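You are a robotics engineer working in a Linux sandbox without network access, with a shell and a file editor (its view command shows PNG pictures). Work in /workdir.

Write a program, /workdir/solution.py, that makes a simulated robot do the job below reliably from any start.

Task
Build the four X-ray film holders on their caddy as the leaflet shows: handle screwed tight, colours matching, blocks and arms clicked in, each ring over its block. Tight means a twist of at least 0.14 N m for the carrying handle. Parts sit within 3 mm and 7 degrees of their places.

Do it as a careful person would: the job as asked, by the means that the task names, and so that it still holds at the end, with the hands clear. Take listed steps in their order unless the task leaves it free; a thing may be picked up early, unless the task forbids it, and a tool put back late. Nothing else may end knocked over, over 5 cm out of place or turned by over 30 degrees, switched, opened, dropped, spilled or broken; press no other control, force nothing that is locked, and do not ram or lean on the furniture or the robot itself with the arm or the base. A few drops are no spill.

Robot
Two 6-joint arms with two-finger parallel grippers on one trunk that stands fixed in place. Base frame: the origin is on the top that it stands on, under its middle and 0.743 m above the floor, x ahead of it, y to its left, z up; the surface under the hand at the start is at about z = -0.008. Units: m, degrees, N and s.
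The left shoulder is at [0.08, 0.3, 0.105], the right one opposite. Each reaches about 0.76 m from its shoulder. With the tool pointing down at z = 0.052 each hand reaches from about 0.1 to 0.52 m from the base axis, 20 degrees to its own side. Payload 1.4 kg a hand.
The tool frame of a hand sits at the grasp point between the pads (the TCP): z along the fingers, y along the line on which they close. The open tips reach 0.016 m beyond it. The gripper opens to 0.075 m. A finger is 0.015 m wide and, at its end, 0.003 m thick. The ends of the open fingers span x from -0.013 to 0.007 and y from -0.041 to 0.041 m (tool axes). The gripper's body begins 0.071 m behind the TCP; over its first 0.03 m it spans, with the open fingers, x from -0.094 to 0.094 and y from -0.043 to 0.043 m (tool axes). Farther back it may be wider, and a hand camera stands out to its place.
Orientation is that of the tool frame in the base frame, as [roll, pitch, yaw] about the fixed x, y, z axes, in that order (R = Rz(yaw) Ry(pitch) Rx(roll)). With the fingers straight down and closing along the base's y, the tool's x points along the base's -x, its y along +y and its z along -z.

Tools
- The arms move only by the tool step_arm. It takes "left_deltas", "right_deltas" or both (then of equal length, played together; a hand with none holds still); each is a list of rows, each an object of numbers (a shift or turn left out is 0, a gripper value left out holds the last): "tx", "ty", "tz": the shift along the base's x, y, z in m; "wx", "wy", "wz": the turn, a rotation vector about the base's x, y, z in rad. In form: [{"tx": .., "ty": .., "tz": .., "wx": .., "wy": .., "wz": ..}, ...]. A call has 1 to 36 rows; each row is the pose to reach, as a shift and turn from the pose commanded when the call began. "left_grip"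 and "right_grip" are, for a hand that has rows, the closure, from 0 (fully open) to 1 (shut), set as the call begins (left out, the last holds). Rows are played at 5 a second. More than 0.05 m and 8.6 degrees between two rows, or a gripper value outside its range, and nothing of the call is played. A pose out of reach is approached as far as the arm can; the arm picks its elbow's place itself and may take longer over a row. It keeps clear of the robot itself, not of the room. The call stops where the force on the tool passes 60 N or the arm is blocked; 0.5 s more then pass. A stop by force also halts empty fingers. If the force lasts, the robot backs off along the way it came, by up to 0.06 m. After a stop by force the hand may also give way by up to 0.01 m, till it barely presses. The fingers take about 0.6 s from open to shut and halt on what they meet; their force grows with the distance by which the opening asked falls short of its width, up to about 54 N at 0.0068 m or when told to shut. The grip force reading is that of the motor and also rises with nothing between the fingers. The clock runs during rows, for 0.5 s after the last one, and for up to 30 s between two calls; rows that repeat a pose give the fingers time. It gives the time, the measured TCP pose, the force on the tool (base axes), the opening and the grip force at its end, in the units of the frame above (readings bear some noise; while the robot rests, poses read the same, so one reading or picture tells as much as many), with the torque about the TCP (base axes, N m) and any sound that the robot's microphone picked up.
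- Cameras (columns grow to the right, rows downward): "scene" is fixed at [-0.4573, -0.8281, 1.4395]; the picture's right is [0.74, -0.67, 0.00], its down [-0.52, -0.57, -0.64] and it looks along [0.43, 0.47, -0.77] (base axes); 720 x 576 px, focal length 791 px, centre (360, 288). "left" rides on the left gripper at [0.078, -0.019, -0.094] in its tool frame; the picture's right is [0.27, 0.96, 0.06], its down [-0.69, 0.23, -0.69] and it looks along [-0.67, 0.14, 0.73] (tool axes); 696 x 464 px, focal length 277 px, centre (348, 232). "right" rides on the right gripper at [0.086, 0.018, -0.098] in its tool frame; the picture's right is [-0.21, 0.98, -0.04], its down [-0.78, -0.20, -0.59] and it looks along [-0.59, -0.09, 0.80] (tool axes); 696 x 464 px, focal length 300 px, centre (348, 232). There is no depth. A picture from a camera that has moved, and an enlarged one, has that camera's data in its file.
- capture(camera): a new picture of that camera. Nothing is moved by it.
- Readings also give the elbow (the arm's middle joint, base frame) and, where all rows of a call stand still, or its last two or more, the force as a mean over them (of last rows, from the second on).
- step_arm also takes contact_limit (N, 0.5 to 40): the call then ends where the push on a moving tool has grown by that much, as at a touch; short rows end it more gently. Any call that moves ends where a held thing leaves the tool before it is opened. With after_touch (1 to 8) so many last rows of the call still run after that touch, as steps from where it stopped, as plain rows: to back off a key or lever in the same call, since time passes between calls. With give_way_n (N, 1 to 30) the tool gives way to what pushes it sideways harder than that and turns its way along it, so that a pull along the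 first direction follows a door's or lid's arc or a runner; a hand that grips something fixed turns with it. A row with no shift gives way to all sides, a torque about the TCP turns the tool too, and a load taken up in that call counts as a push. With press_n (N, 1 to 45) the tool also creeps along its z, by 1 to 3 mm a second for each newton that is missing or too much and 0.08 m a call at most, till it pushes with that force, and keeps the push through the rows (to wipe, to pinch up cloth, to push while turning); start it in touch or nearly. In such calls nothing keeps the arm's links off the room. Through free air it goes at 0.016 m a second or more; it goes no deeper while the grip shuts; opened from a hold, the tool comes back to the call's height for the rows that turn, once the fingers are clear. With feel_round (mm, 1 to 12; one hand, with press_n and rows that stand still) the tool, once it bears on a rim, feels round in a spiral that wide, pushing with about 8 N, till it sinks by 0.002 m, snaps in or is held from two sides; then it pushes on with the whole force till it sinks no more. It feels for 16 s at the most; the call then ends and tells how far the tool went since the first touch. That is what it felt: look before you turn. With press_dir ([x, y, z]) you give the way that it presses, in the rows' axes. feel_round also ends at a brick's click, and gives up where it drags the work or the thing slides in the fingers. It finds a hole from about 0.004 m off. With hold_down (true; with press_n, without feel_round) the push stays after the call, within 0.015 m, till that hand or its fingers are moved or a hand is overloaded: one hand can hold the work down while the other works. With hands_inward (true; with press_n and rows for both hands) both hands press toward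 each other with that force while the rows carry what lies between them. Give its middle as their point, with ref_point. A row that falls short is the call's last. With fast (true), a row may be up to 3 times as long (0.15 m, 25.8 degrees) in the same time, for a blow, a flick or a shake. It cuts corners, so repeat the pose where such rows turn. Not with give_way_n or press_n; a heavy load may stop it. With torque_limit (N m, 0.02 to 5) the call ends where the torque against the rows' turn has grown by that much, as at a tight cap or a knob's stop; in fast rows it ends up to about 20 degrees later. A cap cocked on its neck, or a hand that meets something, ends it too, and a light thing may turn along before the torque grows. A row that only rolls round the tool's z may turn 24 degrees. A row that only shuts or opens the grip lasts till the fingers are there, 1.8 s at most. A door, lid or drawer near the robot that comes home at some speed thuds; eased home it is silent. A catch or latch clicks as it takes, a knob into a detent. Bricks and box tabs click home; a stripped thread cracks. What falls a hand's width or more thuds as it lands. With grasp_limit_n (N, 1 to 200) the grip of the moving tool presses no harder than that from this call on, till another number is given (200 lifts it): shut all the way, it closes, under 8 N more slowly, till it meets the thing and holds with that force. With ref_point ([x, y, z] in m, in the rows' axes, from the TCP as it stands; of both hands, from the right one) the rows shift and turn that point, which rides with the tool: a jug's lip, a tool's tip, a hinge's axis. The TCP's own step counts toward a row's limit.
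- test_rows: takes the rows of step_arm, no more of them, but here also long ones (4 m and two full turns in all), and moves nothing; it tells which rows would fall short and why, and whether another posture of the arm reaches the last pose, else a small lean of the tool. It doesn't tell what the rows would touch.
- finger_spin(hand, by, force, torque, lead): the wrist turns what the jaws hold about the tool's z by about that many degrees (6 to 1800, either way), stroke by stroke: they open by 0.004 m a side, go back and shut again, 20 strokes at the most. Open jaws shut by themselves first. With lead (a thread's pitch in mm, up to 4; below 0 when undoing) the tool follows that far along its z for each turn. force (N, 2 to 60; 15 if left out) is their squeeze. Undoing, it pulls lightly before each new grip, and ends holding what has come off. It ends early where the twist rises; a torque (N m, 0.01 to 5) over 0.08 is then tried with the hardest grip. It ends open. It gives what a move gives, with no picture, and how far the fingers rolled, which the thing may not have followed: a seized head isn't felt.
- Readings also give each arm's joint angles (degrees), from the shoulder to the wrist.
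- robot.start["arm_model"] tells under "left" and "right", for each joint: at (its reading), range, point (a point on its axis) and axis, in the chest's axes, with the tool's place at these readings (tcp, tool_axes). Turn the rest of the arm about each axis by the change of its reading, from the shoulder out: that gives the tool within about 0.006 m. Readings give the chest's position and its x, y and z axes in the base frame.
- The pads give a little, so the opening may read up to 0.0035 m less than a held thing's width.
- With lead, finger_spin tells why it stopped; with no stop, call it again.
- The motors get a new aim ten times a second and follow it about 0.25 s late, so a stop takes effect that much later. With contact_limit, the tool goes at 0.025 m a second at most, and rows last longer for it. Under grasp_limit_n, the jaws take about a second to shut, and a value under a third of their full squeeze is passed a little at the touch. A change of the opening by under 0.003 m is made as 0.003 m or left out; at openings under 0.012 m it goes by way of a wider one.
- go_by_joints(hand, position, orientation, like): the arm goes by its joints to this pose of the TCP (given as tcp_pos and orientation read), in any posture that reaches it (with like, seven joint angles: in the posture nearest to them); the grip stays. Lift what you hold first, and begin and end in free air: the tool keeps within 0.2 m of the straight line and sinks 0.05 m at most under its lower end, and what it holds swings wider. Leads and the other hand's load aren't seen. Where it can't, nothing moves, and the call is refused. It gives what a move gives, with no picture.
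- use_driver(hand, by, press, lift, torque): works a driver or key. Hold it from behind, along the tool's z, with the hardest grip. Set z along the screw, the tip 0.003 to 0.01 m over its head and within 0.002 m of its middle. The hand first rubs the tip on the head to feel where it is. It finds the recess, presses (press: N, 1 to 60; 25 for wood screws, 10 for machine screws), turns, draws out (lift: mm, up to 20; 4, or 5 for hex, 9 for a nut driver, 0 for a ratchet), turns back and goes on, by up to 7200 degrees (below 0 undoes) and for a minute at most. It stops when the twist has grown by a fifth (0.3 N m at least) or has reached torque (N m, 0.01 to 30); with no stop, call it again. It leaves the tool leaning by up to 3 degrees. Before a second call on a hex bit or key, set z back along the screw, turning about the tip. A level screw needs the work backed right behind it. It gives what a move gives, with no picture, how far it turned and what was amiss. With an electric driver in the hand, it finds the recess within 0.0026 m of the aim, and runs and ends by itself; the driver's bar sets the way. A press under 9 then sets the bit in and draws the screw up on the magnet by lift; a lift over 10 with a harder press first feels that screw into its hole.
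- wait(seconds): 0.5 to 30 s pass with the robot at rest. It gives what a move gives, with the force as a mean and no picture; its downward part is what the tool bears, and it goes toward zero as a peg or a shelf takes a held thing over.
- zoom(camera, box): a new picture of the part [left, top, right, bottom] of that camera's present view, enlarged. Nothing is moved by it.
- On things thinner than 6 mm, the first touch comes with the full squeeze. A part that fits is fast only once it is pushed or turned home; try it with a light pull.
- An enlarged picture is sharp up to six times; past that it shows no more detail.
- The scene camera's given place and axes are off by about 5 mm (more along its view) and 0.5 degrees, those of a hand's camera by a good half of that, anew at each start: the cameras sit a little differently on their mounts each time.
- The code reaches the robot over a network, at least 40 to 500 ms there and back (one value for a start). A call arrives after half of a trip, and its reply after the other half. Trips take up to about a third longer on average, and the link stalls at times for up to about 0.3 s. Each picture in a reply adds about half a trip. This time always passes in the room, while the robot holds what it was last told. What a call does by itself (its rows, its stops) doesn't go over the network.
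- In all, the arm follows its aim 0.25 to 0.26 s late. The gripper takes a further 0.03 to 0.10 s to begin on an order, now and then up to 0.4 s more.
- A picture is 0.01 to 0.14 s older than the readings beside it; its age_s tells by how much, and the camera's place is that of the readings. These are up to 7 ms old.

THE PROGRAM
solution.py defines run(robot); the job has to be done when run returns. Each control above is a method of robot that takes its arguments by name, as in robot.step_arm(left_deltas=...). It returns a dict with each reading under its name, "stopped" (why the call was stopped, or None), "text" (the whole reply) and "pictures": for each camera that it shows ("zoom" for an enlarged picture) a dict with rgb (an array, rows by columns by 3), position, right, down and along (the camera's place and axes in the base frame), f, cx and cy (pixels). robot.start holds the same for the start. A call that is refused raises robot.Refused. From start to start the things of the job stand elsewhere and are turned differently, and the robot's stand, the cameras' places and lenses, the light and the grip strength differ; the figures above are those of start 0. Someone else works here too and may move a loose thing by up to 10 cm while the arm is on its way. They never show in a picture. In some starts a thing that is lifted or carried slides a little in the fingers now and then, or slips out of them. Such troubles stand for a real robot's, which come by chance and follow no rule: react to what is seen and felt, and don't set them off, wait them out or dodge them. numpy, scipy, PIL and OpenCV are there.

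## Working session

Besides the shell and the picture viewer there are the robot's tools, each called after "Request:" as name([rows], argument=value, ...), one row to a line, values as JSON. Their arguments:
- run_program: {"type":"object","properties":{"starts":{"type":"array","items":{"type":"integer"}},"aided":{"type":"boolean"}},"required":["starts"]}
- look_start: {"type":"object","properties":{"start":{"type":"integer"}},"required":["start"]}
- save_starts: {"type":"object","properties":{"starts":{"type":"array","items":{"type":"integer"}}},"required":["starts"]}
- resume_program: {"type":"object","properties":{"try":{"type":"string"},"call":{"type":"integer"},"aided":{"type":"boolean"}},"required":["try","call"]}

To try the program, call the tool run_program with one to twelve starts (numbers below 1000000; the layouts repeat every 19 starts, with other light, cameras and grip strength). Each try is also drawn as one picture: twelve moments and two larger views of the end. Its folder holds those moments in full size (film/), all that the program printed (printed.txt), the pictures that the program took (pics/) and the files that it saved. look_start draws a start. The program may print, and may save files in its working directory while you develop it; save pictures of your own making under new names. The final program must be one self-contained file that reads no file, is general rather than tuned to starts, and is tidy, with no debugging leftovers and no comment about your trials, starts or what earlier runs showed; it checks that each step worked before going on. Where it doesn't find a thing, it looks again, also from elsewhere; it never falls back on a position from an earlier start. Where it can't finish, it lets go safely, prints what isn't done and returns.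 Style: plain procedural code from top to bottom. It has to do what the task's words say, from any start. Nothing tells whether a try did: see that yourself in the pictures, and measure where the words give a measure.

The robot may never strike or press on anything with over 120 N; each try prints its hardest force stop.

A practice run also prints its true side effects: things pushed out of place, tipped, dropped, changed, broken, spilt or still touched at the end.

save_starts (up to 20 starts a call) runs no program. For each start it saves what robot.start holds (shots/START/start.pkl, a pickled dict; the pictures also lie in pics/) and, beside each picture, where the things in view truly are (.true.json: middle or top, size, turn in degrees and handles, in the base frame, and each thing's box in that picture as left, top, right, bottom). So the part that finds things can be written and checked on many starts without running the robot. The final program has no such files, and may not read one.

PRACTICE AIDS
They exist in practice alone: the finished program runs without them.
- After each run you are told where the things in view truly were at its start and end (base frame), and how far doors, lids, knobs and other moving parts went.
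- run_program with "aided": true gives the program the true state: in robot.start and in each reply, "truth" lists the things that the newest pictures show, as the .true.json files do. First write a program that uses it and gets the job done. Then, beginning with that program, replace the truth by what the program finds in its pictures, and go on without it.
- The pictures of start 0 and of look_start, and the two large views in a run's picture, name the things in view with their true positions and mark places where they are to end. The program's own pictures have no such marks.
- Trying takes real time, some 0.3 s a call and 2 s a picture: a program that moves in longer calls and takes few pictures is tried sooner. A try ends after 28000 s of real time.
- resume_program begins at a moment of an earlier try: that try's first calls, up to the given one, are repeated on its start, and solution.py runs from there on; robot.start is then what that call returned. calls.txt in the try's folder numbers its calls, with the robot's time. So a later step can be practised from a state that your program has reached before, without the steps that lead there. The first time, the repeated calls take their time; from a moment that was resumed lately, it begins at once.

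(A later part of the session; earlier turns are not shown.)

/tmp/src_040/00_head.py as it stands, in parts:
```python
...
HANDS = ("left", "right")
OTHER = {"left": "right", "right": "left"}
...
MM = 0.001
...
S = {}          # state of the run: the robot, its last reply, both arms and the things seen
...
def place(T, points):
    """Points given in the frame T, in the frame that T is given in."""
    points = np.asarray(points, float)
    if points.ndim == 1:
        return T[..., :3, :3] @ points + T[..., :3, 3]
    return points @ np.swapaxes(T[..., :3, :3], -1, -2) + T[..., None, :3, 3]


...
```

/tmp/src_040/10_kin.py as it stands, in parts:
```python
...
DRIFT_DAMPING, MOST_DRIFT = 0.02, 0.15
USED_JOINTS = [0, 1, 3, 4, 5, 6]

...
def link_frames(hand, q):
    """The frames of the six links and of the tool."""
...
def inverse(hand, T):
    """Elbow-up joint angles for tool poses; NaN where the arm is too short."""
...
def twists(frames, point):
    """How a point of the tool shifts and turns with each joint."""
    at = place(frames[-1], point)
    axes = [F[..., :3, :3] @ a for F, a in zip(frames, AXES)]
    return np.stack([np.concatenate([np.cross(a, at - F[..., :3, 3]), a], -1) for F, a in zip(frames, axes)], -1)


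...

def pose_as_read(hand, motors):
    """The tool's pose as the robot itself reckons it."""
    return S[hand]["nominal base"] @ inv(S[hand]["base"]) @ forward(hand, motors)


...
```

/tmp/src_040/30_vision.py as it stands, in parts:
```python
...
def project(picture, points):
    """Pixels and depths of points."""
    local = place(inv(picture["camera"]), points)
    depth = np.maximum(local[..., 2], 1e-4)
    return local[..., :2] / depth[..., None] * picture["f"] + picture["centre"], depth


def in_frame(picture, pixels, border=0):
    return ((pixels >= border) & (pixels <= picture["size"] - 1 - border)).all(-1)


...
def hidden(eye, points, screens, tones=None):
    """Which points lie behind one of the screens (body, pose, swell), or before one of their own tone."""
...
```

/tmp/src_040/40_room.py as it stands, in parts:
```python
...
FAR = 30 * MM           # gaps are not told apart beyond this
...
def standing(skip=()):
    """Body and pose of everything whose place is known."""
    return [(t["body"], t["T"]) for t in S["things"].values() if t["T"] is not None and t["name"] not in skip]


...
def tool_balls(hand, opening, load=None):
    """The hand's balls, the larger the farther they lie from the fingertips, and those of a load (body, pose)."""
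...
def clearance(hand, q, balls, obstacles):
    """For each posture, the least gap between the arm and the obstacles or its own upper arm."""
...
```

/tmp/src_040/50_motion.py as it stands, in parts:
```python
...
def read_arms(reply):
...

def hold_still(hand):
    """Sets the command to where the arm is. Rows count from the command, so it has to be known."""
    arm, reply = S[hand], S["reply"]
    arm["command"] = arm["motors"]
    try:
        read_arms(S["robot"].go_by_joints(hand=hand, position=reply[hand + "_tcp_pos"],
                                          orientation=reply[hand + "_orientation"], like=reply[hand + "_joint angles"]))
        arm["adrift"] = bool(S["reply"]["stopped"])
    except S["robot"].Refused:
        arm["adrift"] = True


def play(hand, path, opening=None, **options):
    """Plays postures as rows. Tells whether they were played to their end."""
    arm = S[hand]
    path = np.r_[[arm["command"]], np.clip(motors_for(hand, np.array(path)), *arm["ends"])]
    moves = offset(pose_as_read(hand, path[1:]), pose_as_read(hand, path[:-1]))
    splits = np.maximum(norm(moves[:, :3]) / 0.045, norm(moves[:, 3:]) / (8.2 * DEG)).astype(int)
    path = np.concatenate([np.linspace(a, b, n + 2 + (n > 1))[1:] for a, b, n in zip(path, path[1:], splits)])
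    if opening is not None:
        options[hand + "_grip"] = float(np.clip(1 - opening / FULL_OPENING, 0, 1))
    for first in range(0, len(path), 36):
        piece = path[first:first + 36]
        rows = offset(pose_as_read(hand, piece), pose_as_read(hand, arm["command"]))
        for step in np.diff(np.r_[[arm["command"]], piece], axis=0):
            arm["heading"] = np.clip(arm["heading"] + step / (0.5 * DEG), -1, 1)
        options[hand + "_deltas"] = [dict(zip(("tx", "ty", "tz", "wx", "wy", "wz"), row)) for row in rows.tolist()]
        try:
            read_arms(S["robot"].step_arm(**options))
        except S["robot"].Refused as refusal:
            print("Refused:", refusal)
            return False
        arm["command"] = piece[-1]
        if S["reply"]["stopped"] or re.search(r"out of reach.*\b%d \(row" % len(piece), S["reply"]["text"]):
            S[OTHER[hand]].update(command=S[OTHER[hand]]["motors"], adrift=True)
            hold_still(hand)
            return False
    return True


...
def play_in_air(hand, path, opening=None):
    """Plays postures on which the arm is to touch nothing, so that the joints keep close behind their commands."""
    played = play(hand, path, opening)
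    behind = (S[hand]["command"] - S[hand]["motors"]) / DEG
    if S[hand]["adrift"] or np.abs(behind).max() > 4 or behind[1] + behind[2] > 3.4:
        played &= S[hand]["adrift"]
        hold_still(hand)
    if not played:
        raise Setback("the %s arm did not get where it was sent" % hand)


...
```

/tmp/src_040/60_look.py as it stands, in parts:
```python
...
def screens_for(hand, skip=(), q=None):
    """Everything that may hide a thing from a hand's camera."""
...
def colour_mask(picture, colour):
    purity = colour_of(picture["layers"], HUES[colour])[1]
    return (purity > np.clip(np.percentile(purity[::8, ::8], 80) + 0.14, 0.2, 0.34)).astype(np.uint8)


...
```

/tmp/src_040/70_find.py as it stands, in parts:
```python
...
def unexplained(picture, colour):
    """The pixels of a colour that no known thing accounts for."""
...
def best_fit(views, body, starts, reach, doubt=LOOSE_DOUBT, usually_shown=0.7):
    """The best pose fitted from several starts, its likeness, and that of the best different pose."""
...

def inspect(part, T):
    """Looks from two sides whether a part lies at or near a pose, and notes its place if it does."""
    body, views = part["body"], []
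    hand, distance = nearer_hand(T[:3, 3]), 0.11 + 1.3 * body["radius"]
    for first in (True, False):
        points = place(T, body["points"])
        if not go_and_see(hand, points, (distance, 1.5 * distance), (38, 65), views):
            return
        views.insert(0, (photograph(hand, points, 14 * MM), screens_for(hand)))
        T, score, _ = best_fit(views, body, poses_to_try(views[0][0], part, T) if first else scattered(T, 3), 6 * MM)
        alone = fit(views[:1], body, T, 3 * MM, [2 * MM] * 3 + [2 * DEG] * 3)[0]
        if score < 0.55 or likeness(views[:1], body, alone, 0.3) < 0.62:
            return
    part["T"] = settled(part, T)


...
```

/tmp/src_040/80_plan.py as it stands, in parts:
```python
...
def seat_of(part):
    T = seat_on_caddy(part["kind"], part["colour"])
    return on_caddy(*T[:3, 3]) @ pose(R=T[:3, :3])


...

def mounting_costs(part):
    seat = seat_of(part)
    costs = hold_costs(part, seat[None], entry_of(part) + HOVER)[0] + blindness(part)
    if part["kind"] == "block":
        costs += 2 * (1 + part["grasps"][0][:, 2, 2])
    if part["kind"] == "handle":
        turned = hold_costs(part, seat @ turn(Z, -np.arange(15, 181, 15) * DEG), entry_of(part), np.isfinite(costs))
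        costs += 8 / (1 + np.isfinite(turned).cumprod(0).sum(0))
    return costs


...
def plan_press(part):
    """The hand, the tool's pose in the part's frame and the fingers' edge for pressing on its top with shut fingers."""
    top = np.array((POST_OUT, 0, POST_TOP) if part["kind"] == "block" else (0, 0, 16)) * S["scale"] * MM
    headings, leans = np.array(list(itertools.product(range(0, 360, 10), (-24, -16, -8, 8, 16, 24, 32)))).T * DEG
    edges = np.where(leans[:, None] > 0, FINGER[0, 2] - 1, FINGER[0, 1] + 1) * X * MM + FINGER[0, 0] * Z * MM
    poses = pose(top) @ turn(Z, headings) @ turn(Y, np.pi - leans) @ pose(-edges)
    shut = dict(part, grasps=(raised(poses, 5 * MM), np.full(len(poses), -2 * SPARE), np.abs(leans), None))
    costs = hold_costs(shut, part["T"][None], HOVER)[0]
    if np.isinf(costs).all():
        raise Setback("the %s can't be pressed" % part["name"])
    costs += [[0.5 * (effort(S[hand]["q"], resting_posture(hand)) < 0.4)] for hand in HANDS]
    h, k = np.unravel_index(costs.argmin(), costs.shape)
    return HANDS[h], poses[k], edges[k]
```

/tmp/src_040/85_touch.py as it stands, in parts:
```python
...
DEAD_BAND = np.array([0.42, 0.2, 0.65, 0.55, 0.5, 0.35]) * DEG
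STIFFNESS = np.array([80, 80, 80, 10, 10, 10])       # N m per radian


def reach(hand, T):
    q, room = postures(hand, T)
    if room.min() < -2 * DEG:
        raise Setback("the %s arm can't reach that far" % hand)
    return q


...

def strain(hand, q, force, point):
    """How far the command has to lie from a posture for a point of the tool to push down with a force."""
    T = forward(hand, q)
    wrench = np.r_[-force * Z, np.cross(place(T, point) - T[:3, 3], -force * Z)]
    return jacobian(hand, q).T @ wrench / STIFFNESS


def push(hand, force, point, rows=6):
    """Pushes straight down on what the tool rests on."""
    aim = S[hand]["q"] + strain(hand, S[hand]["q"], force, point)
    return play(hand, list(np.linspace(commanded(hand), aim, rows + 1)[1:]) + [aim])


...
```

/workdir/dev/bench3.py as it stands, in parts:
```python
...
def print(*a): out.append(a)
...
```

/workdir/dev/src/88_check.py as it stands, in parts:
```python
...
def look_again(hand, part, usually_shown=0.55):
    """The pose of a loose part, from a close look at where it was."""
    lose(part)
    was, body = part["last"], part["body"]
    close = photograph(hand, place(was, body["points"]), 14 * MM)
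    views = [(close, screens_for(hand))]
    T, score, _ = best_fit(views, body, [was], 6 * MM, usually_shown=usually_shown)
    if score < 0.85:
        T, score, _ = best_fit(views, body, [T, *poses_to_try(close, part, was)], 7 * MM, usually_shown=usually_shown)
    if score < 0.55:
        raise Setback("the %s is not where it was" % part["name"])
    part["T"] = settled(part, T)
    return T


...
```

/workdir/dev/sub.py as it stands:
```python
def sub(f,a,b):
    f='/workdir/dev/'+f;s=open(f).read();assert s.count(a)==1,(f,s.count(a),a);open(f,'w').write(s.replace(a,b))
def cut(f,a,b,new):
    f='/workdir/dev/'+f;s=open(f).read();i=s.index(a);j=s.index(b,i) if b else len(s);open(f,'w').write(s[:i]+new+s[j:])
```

```bash
cd /workdir/dev && python3 - <<'EOF'
from sub import *
cut('src/50_motion.py','def hold_still','def play(','''def hold_still(hand):
    """Sets the command to where the arm is. Rows count from the command, so it has to be known."""
    arm, reply = S[hand], S["reply"]
    try:
        held = S["robot"].go_by_joints(hand=hand, position=reply[hand + "_tcp_pos"],
                                       orientation=reply[hand + "_orientation"], like=reply[hand + "_joint angles"])
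    except S["robot"].Refused:
        print("   refused sync")
        arm["adrift"] = True
        return
    arm.update(command=arm["motors"], adrift=bool(held["stopped"]))
    read_arms(held)


''')
sub('src/50_motion.py','''        arm["command"] = piece[-1]
        if S["reply"]["stopped"] or re.search(r"out of reach.*\\b%d \\(row" % len(piece), S["reply"]["text"]):
            S[OTHER[hand]].update(command=S[OTHER[hand]]["motors"], adrift=True)
            hold_still(hand)
''','''        short = re.search(r"out of reach.*\\(row (\\d+)", S["reply"]["text"])
        arm["command"] = piece[int(short[1]) - 1 if short else -1]
        if S["reply"]["stopped"]:
            for either in HANDS:
                S[either].update(command=S[either]["motors"], adrift=True)
        if S["reply"]["stopped"] or short:
            hold_still(hand)
''')
sub('src/50_motion.py','''        played &= S[hand]["adrift"]
''','''        played &= S[hand]["adrift"]
        S[hand]["command"] = S[hand]["motors"]
''')
cut('src/85_touch.py','def strain','def push(','')
sub('src/85_touch.py','STIFFNESS = np.array([80, 80, 80, 10, 10, 10])       # N m per radian\n','')
sub('src/10_kin.py','USED_JOINTS = [0','STIFFNESS = np.array([80, 80, 80, 10, 10, 10])       # N m per radian\nUSED_JOINTS = [0')
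sub('src/10_kin.py','def pose_as_read','''def strain(hand, q, force, point):
    """How far the command has to lie from a posture for a point of the tool to push down with a force."""
    return -force * twists(link_frames(hand, q), point)[..., 2, :] / STIFFNESS


def pose_as_read''')
sub('src/80_plan.py','def mounting_costs(part):','''def push_costs(poses, wanted):
    """For each hand and tool pose, the cost of how near to the robot's own body a hard push would have to be aimed."""
    costs = np.zeros(wanted.shape)
    robot = standing(set(S["things"]) - {"mast", "left foot", "right foot"})
    for h in np.flatnonzero(wanted.any(1)):
        q = inverse(HANDS[h], poses[wanted[h]])
        gaps = clearance(HANDS[h], q + strain(HANDS[h], q, 45, 8 * MM * Z), tool_balls(HANDS[h], 0), robot)
        costs[h, wanted[h]] = 1 - gaps / FAR
    return costs


def mounting_costs(part):''')
sub('src/80_plan.py','''        costs += 2 * (1 + part["grasps"][0][:, 2, 2])
''','''        costs += 2 * (1 + part["grasps"][0][:, 2, 2]) + push_costs(seat @ part["grasps"][0], np.isfinite(costs))
''')
sub('src/80_plan.py','''    costs += [[0.5 * (effort''','''    costs += push_costs(part["T"] @ poses, np.isfinite(costs))
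    costs += [[0.5 * (effort''')
sub('src/70_find.py','def inspect(part, T):','''def found_in_pocket(picture, screens, part):
    """Notes whether a block fills its pocket and juts out nowhere. Its outline can't tell, as the pocket has its colour."""
    if part["kind"] != "block":
        return False
    seat, mask = seat_of(part), colour_mask(picture, part["colour"])
    grid = np.array(list(itertools.product(*2 * [np.linspace(-0.7, 0.7, 6)], [2.5])))
    floor = place(seat, grid * part["body"]["high"][0])
    pixels = project(picture, floor)[0]
    column, row = pixels[in_frame(picture, pixels) & ~hidden(picture["camera"][:3, 3], floor, screens)].astype(int).T
    if len(row) < 0.5 * len(grid) or mask[row, column].mean() < 0.8:
        return False
    part["T"] = seat
    print("   pocket", len(row), mask[row, column].mean(), unexplained(picture, part["colour"]).sum() / mask.sum())
    if unexplained(picture, part["colour"]).sum() > 0.03 * mask.sum():
        part["T"] = None
    return part["T"] is not None


def inspect(part, T):''')
sub('src/70_find.py','''screens_for(hand)))
        T, score, _ = best_fit(views, body, poses_to_try''','''screens_for(hand)))
        if found_in_pocket(*views[0], part):
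            return
        T, score, _ = best_fit(views, body, poses_to_try''')
sub('src/88_check.py','''    views = [(close, screens_for(hand))]
    T, score''','''    views = [(close, screens_for(hand))]
    if found_in_pocket(*views[0], part):
        return part["T"]
    T, score''')
EOF
grep -n -A7 "^def in_frame\|^def colour_mask\|^def project" src/*.py | cut -d- -f3- ; sed -n 1,32p src/60_look.py; cat rp.py
```

```text
src/30_vision.py:28:def project(picture, points):
    """Pixels and depths of points."""
    local = place(inv(picture["camera"]), points)
    depth = np.maximum(local[..., 2], 1e-4)
    return local[..., :2] / depth[..., None] * picture["f"] + picture["centre"], depth


src/30_vision.py:35:def in_frame(picture, pixels, border=0):
    return ((pixels >= border) & (pixels <= picture["size"] - 1 - border)).all(-1)


def sight_line(picture, pixels):
    flat = (np.asarray(pixels, float) - picture["centre"]) / picture["f"]
    return unit(np.concatenate([flat, np.ones_like(flat[..., :1])], -1)) @ picture["camera"][:3, :3].T


src/60_look.py:91:def colour_mask(picture, colour):
    purity = colour_of(picture["layers"], HUES[colour])[1]
    return (purity > np.clip(np.percentile(purity[::8, ::8], 80) + 0.14, 0.2, 0.34)).astype(np.uint8)


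def coloured_points(body, count):
    """Points on a body's coloured solids, and their colours."""
    index = np.flatnonzero(np.isin(body["tones"][body["owner"]], list(HUES)))
# ---------------------------------------------------------------- looking

def camera_pose(shot):
    axes = np.array([shot["right"], shot["down"], shot["along"]]).T
    return pose(shot["position"], Rotation.from_matrix(axes).as_matrix())


def lens(hand, q=None):
    """The hand camera's wide view, without a picture."""
    return dict(S[hand]["lens"], camera=forward(hand, S[hand]["q"] if q is None else q) @ S[hand]["mount"])


def photograph(hand, points=None, margin=0.0):
    """A picture from a hand camera, enlarged round the points if some are given."""
    view, enlargement = lens(hand), 1
    if points is not None:
        pixels, depth = project(view, points)
        rim = margin * view["f"] / np.median(depth)
        low, high = np.clip([pixels.min(0) - rim, pixels.max(0) + rim], 0, view["size"])
        enlargement = min((view["size"] / (high - low + 1)).min(), 6)
    if enlargement < 1.15:
        return prepared(listen(S["robot"].capture(camera=hand))["pictures"][hand], view["camera"])
    span = view["size"] / enlargement
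    corner = np.clip((low + high - span) / 2, 0, view["size"] - span)
    frame = [int(round(v)) for v in np.r_[corner, corner + span]]
    return prepared(listen(S["robot"].zoom(camera=hand, box=frame))["pictures"]["zoom"], view["camera"])


def screens_standing(skip=()):
    return [(body, T, 1.5 * MM) for body, T in standing(tuple(skip) + ("table", "board", "unknown", "leaflet"))]


# replay helpers: load_run(dir, checkpoint tag) -> sets S, returns {call: picture record}; get(P,n) -> picture, sets arm, held part and things' poses
exec(open('/workdir/dev/dv.py').read())
U=np.repeat([1000,57.3],3)
def load_run(d,which=-1):
    d='/workdir/runs/'+d;cps=sorted(glob.glob(d+'/S_*.pkl'))
    cams=pickle.load(open(d+'/cams.pkl','rb')) if os.path.exists(d+'/cams.pkl') else pickle.load(open(cps[-1],'rb'))['cams']
    S.clear();S.update(pickle.load(open(cps[which] if isinstance(which,int) else [c for c in cps if which in c][0],'rb')))
    fs=sorted((f for f in glob.glob(d+'/pics/*.png') if '/000_' not in f),key=lambda f:int(f.split('/')[-1].split('_')[0]))
    return {n:(f,)+cams[n] for n,f in zip(sorted(cams)[-len(fs):],fs)}
def get(P,n):
    f,h,q,cam,op=P[n][:5];p=load_png(f);p.update(camera=cam,h=h,n=n,wide='zoom' not in f);S[h].update(q=q,opening=op);S[OTHER[h]]['q']=resting_posture(OTHER[h])
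    if len(P[n])>5:
        held,Ts=P[n][5:];S[OTHER[h]]['held']=None;S[h]['held']=held and S['things'][held[0]]
        if held: S[h]['held']['in_hand']=held[1]
        for k,T in Ts.items(): S['things'][k]['T']=T
    return p
```

```bash
cd /workdir/dev && md5sum ../solution.py /tmp/final_040.py && diff -ru /tmp/src_040 src; wc -l src/*.py; ls
```

```text
8d4a65e0bc03cb628752d61346db811a  ../solution.py
8d4a65e0bc03cb628752d61346db811a  /tmp/final_040.py
diff -ru /tmp/src_040/10_kin.py src/10_kin.py
--- /tmp/src_040/10_kin.py	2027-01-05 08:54:08.323316176 +0000
+++ src/10_kin.py	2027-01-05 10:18:11.403911455 +0000
@@ -10,6 +10,7 @@
 WEIGHT_PLAY = np.array([0, 0, 0, 0.1, 0.17, 0]) * DEG
 BACKLASH = np.array([0.14, 0.03, 0, 0.01, 0.04, 0.02]) * DEG
 DRIFT_DAMPING, MOST_DRIFT = 0.02, 0.15
+STIFFNESS = np.array([80, 80, 80, 10, 10, 10])       # N m per radian
 USED_JOINTS = [0, 1, 3, 4, 5, 6]
 
 
@@ -64,6 +65,11 @@
     return twists(link_frames(hand, q), np.zeros(3))
 
 
+def strain(hand, q, force, point):
+    """How far the command has to lie from a posture for a point of the tool to push down with a force."""
+    return -force * twists(link_frames(hand, q), point)[..., 2, :] / STIFFNESS
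+
+
 def pose_as_read(hand, motors):
     """The tool's pose as the robot itself reckons it."""
     return S[hand]["nominal base"] @ inv(S[hand]["base"]) @ forward(hand, motors)
diff -ru /tmp/src_040/50_motion.py src/50_motion.py
--- /tmp/src_040/50_motion.py	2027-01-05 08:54:08.323385286 +0000
+++ src/50_motion.py	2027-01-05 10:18:11.402306905 +0000
@@ -24,13 +24,15 @@
 def hold_still(hand):
     """Sets the command to where the arm is. Rows count from the command, so it has to be known."""
     arm, reply = S[hand], S["reply"]
-    arm["command"] = arm["motors"]
     try:
-        read_arms(S["robot"].go_by_joints(hand=hand, position=reply[hand + "_tcp_pos"],
-                                          orientation=reply[hand + "_orientation"], like=reply[hand + "_joint angles"]))
-        arm["adrift"] = bool(S["reply"]["stopped"])
+        held = S["robot"].go_by_joints(hand=hand, position=reply[hand + "_tcp_pos"],
+                                       orientation=reply[hand + "_orientation"], like=reply[hand + "_joint angles"])
     except S["robot"].Refused:
+        print("   refused sync")
         arm["adrift"] = True
+        return
+    arm.update(command=arm["motors"], adrift=bool(held["stopped"]))
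+    read_arms(held)
 
 
 def play(hand, path, opening=None, **options):
@@ -53,9 +55,12 @@
         except S["robot"].Refused as refusal:
             print("Refused:", refusal)
             return False
-        arm["command"] = piece[-1]
-        if S["reply"]["stopped"] or re.search(r"out of reach.*\b%d \(row" % len(piece), S["reply"]["text"]):
-            S[OTHER[hand]].update(command=S[OTHER[hand]]["motors"], adrift=True)
+        short = re.search(r"out of reach.*\(row (\d+)", S["reply"]["text"])
+        arm["command"] = piece[int(short[1]) - 1 if short else -1]
+        if S["reply"]["stopped"]:
+            for either in HANDS:
+                S[either].update(command=S[either]["motors"], adrift=True)
+        if S["reply"]["stopped"] or short:
             hold_still(hand)
             return False
     return True
@@ -87,6 +92,7 @@
     behind = (S[hand]["command"] - S[hand]["motors"]) / DEG
     if S[hand]["adrift"] or np.abs(behind).max() > 4 or behind[1] + behind[2] > 3.4:
         played &= S[hand]["adrift"]
+        S[hand]["command"] = S[hand]["motors"]
         hold_still(hand)
     if not played:
         raise Setback("the %s arm did not get where it was sent" % hand)
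diff -ru /tmp/src_040/70_find.py src/70_find.py
--- /tmp/src_040/70_find.py	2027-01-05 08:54:08.323502706 +0000
+++ src/70_find.py	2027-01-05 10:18:11.407074775 +0000
@@ -146,6 +146,24 @@
     return starts
 
 
+def found_in_pocket(picture, screens, part):
+    """Notes whether a block fills its pocket and juts out nowhere. Its outline can't tell, as the pocket has its colour."""
+    if part["kind"] != "block":
+        return False
+    seat, mask = seat_of(part), colour_mask(picture, part["colour"])
+    grid = np.array(list(itertools.product(*2 * [np.linspace(-0.7, 0.7, 6)], [2.5])))
+    floor = place(seat, grid * part["body"]["high"][0])
+    pixels = project(picture, floor)[0]
+    column, row = pixels[in_frame(picture, pixels) & ~hidden(picture["camera"][:3, 3], floor, screens)].astype(int).T
+    if len(row) < 0.5 * len(grid) or mask[row, column].mean() < 0.8:
+        return False
+    part["T"] = seat
+    print("   pocket", len(row), mask[row, column].mean(), unexplained(picture, part["colour"]).sum() / mask.sum())
+    if unexplained(picture, part["colour"]).sum() > 0.03 * mask.sum():
+        part["T"] = None
+    return part["T"] is not None
+
+
 def inspect(part, T):
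     """Looks from two sides whether a part lies at or near a pose, and notes its place if it does."""
     body, views = part["body"], []
@@ -155,6 +173,8 @@
         if not go_and_see(hand, points, (distance, 1.5 * distance), (38, 65), views):
             return
         views.insert(0, (photograph(hand, points, 14 * MM), screens_for(hand)))
+        if found_in_pocket(*views[0], part):
+            return
         T, score, _ = best_fit(views, body, poses_to_try(views[0][0], part, T) if first else scattered(T, 3), 6 * MM)
         alone = fit(views[:1], body, T, 3 * MM, [2 * MM] * 3 + [2 * DEG] * 3)[0]
         if score < 0.55 or likeness(views[:1], body, alone, 0.3) < 0.62:
diff -ru /tmp/src_040/80_plan.py src/80_plan.py
--- /tmp/src_040/80_plan.py	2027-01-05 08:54:08.323403006 +0000
+++ src/80_plan.py	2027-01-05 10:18:11.406148705 +0000
@@ -126,11 +126,22 @@
     return np.array(costs) + part["grasps"][3]
 
 
+def push_costs(poses, wanted):
+    """For each hand and tool pose, the cost of how near to the robot's own body a hard push would have to be aimed."""
+    costs = np.zeros(wanted.shape)
+    robot = standing(set(S["things"]) - {"mast", "left foot", "right foot"})
+    for h in np.flatnonzero(wanted.any(1)):
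+        q = inverse(HANDS[h], poses[wanted[h]])
+        gaps = clearance(HANDS[h], q + strain(HANDS[h], q, 45, 8 * MM * Z), tool_balls(HANDS[h], 0), robot)
+        costs[h, wanted[h]] = 1 - gaps / FAR
+    return costs
+
+
 def mounting_costs(part):
     seat = seat_of(part)
     costs = hold_costs(part, seat[None], entry_of(part) + HOVER)[0] + blindness(part)
     if part["kind"] == "block":
-        costs += 2 * (1 + part["grasps"][0][:, 2, 2])
+        costs += 2 * (1 + part["grasps"][0][:, 2, 2]) + push_costs(seat @ part["grasps"][0], np.isfinite(costs))
     if part["kind"] == "handle":
         turned = hold_costs(part, seat @ turn(Z, -np.arange(15, 181, 15) * DEG), entry_of(part), np.isfinite(costs))
         costs += 8 / (1 + np.isfinite(turned).cumprod(0).sum(0))
@@ -256,6 +267,7 @@
     costs = hold_costs(shut, part["T"][None], HOVER)[0]
     if np.isinf(costs).all():
         raise Setback("the %s can't be pressed" % part["name"])
+    costs += push_costs(part["T"] @ poses, np.isfinite(costs))
     costs += [[0.5 * (effort(S[hand]["q"], resting_posture(hand)) < 0.4)] for hand in HANDS]
     h, k = np.unravel_index(costs.argmin(), costs.shape)
     return HANDS[h], poses[k], edges[k]
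diff -ru /tmp/src_040/85_touch.py src/85_touch.py
--- /tmp/src_040/85_touch.py	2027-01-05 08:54:08.323422596 +0000
+++ src/85_touch.py	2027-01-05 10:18:11.403157535 +0000
@@ -4,7 +4,6 @@
 EASING = (0.6, 1, 1, 0.7, 0.45, 0.3, 0.2, 0.1, 0)
 SIDE_STEP = np.array([1.1, 0, 0, 0, 1.7, 1.7]) * DEG
 DEAD_BAND = np.array([0.42, 0.2, 0.65, 0.55, 0.5, 0.35]) * DEG
-STIFFNESS = np.array([80, 80, 80, 10, 10, 10])       # N m per radian
 
 
 def reach(hand, T):
@@ -52,13 +51,6 @@
     return play(hand, [commanded(hand)] * 2, opening, **options)
 
 
-def strain(hand, q, force, point):
-    """How far the command has to lie from a posture for a point of the tool to push down with a force."""
-    T = forward(hand, q)
-    wrench = np.r_[-force * Z, np.cross(place(T, point) - T[:3, 3], -force * Z)]
-    return jacobian(hand, q).T @ wrench / STIFFNESS
-
-
 def push(hand, force, point, rows=6):
     """Pushes straight down on what the tool rests on."""
     aim = S[hand]["q"] + strain(hand, S[hand]["q"], force, point)
diff -ru /tmp/src_040/88_check.py src/88_check.py
--- /tmp/src_040/88_check.py	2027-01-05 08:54:08.323435666 +0000
+++ src/88_check.py	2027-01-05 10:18:11.408377905 +0000
@@ -10,6 +10,8 @@
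     was, body = part["last"], part["body"]
     close = photograph(hand, place(was, body["points"]), 14 * MM)
     views = [(close, screens_for(hand))]
+    if found_in_pocket(*views[0], part):
+        return part["T"]
     T, score, _ = best_fit(views, body, [was], 6 * MM, usually_shown=usually_shown)
     if score < 0.85:
         T, score, _ = best_fit(views, body, [T, *poses_to_try(close, part, was)], 7 * MM, usually_shown=usually_shown)
    81 src/00_head.py
   114 src/10_kin.py
    51 src/20_shape.py
   120 src/25_models.py
   174 src/30_vision.py
   130 src/40_room.py
   149 src/50_motion.py
   137 src/60_look.py
    76 src/65_calib.py
   309 src/70_find.py
   147 src/75_start.py
   275 src/80_plan.py
    69 src/85_touch.py
   128 src/88_check.py
   146 src/90_steps.py
    74 src/92_screw.py
   187 src/95_main.py
  2367 total
bench2.py
bench3.py
bench_find.py
bench_plan.py
bench_syn.py
bview.py
c24.py
c24b.py
c24c.py
c24d.py
cal.pkl
cal1.py
cal2.py
cal3.py
chk
d_cal.py
d_cling.py
d_common.py
d_drop.py
d_flip.py
d_full.py
d_probe.py
d_stock.py
d_sweep.py
d_tail.py
d_x.py
dims1.py
dims2.py
dims3.py
dims4.py
dims5.py
dims6.py
dv.py
fin
kin.py
lag.py
lg
mk
mkbench.py
mont.py
mv0.py
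noway.py
pic
rec
rp.py
sb
show
src
stats.py
sub.py
t1.py
t2.py
t3.py
t4.py
t5.py
t6.py
why.py
why2.py
wide.py
```

```bash
cd /workdir/dev; cat rp.py; cat mk fin
```

```text
# replay helpers: load_run(dir, checkpoint tag) -> sets S, returns {call: picture record}; get(P,n) -> picture, sets arm, held part and things' poses
exec(open('/workdir/dev/dv.py').read())
U=np.repeat([1000,57.3],3)
def load_run(d,which=-1):
    d='/workdir/runs/'+d;cps=sorted(glob.glob(d+'/S_*.pkl'))
    cams=pickle.load(open(d+'/cams.pkl','rb')) if os.path.exists(d+'/cams.pkl') else pickle.load(open(cps[-1],'rb'))['cams']
    S.clear();S.update(pickle.load(open(cps[which] if isinstance(which,int) else [c for c in cps if which in c][0],'rb')))
    fs=sorted((f for f in glob.glob(d+'/pics/*.png') if '/000_' not in f),key=lambda f:int(f.split('/')[-1].split('_')[0]))
    return {n:(f,)+cams[n] for n,f in zip(sorted(cams)[-len(fs):],fs)}
def get(P,n):
    f,h,q,cam,op=P[n][:5];p=load_png(f);p.update(camera=cam,h=h,n=n,wide='zoom' not in f);S[h].update(q=q,opening=op);S[OTHER[h]]['q']=resting_posture(OTHER[h])
    if len(P[n])>5:
        held,Ts=P[n][5:];S[OTHER[h]]['held']=None;S[h]['held']=held and S['things'][held[0]]
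        if held: S[h]['held']['in_hand']=held[1]
        for k,T in Ts.items(): S['things'][k]['T']=T
    return p
#!/bin/sh
cd /workdir/dev; if [ -n "$1" ]; then cat src/*.py d_common.py $1 d_tail.py > ../solution.py; else cat src/*.py > ../solution.py; fi; python3 -m py_compile ../solution.py
#!/usr/bin/env python3
# builds the final file (debug lines stripped) -> argv[1] (default /workdir/solution.py)
import glob,re,sys,ast,builtins
s=''.join(open(f).read().rstrip('\n')+'\n\n\n' for f in sorted(glob.glob('/workdir/dev/src/*.py'))).rstrip('\n')+'\n'
s=''.join(l for l in s.splitlines(True) if not re.match(r'\s*(print\("  |overlay\(|checkpoint\(|S\["dev"\])',l))
s=s.replace('print("SETBACK", setback)','print("Trying again because", setback)')
t=ast.parse(s)
for w in ('U6','gdesc','overlay','checkpoint','"dev"','open('): assert w not in s,w
loads={n.id for n in ast.walk(t) if isinstance(n,ast.Name) and isinstance(n.ctx,ast.Load)}
top={n.name for n in t.body if isinstance(n,(ast.FunctionDef,ast.ClassDef))}|{x.id for n in t.body if isinstance(n,ast.Assign) for g in n.targets for x in ast.walk(g) if isinstance(x,ast.Name)}|{(a.asname or a.name) for n in t.body if isinstance(n,(ast.Import,ast.ImportFrom)) for a in n.names}
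print('unused globals',top-loads-{'run'})
for f in t.body:
    if isinstance(f,ast.FunctionDef):
        st={n.id for n in ast.walk(f) if isinstance(n,ast.Name) and isinstance(n.ctx,ast.Store)}|{a.arg for a in ast.walk(f) if isinstance(a,ast.arg)}|{g.name for g in ast.walk(f) if isinstance(g,(ast.FunctionDef,ast.ExceptHandler)) and g is not f and g.name}
        ld={n.id for n in ast.walk(f) if isinstance(n,ast.Name) and isinstance(n.ctx,ast.Load)}
        if st-ld-{'_'}: print('unused in',f.name,st-ld-{'_'})
        if ld-st-top-set(dir(builtins)): print('UNDEFINED in',f.name,ld-st-top-set(dir(builtins)))
open(sys.argv[1] if len(sys.argv)>1 else '/workdir/solution.py','w').write(s);print(len(s.splitlines()),'lines, longest',max(map(len,s.splitlines())))
```

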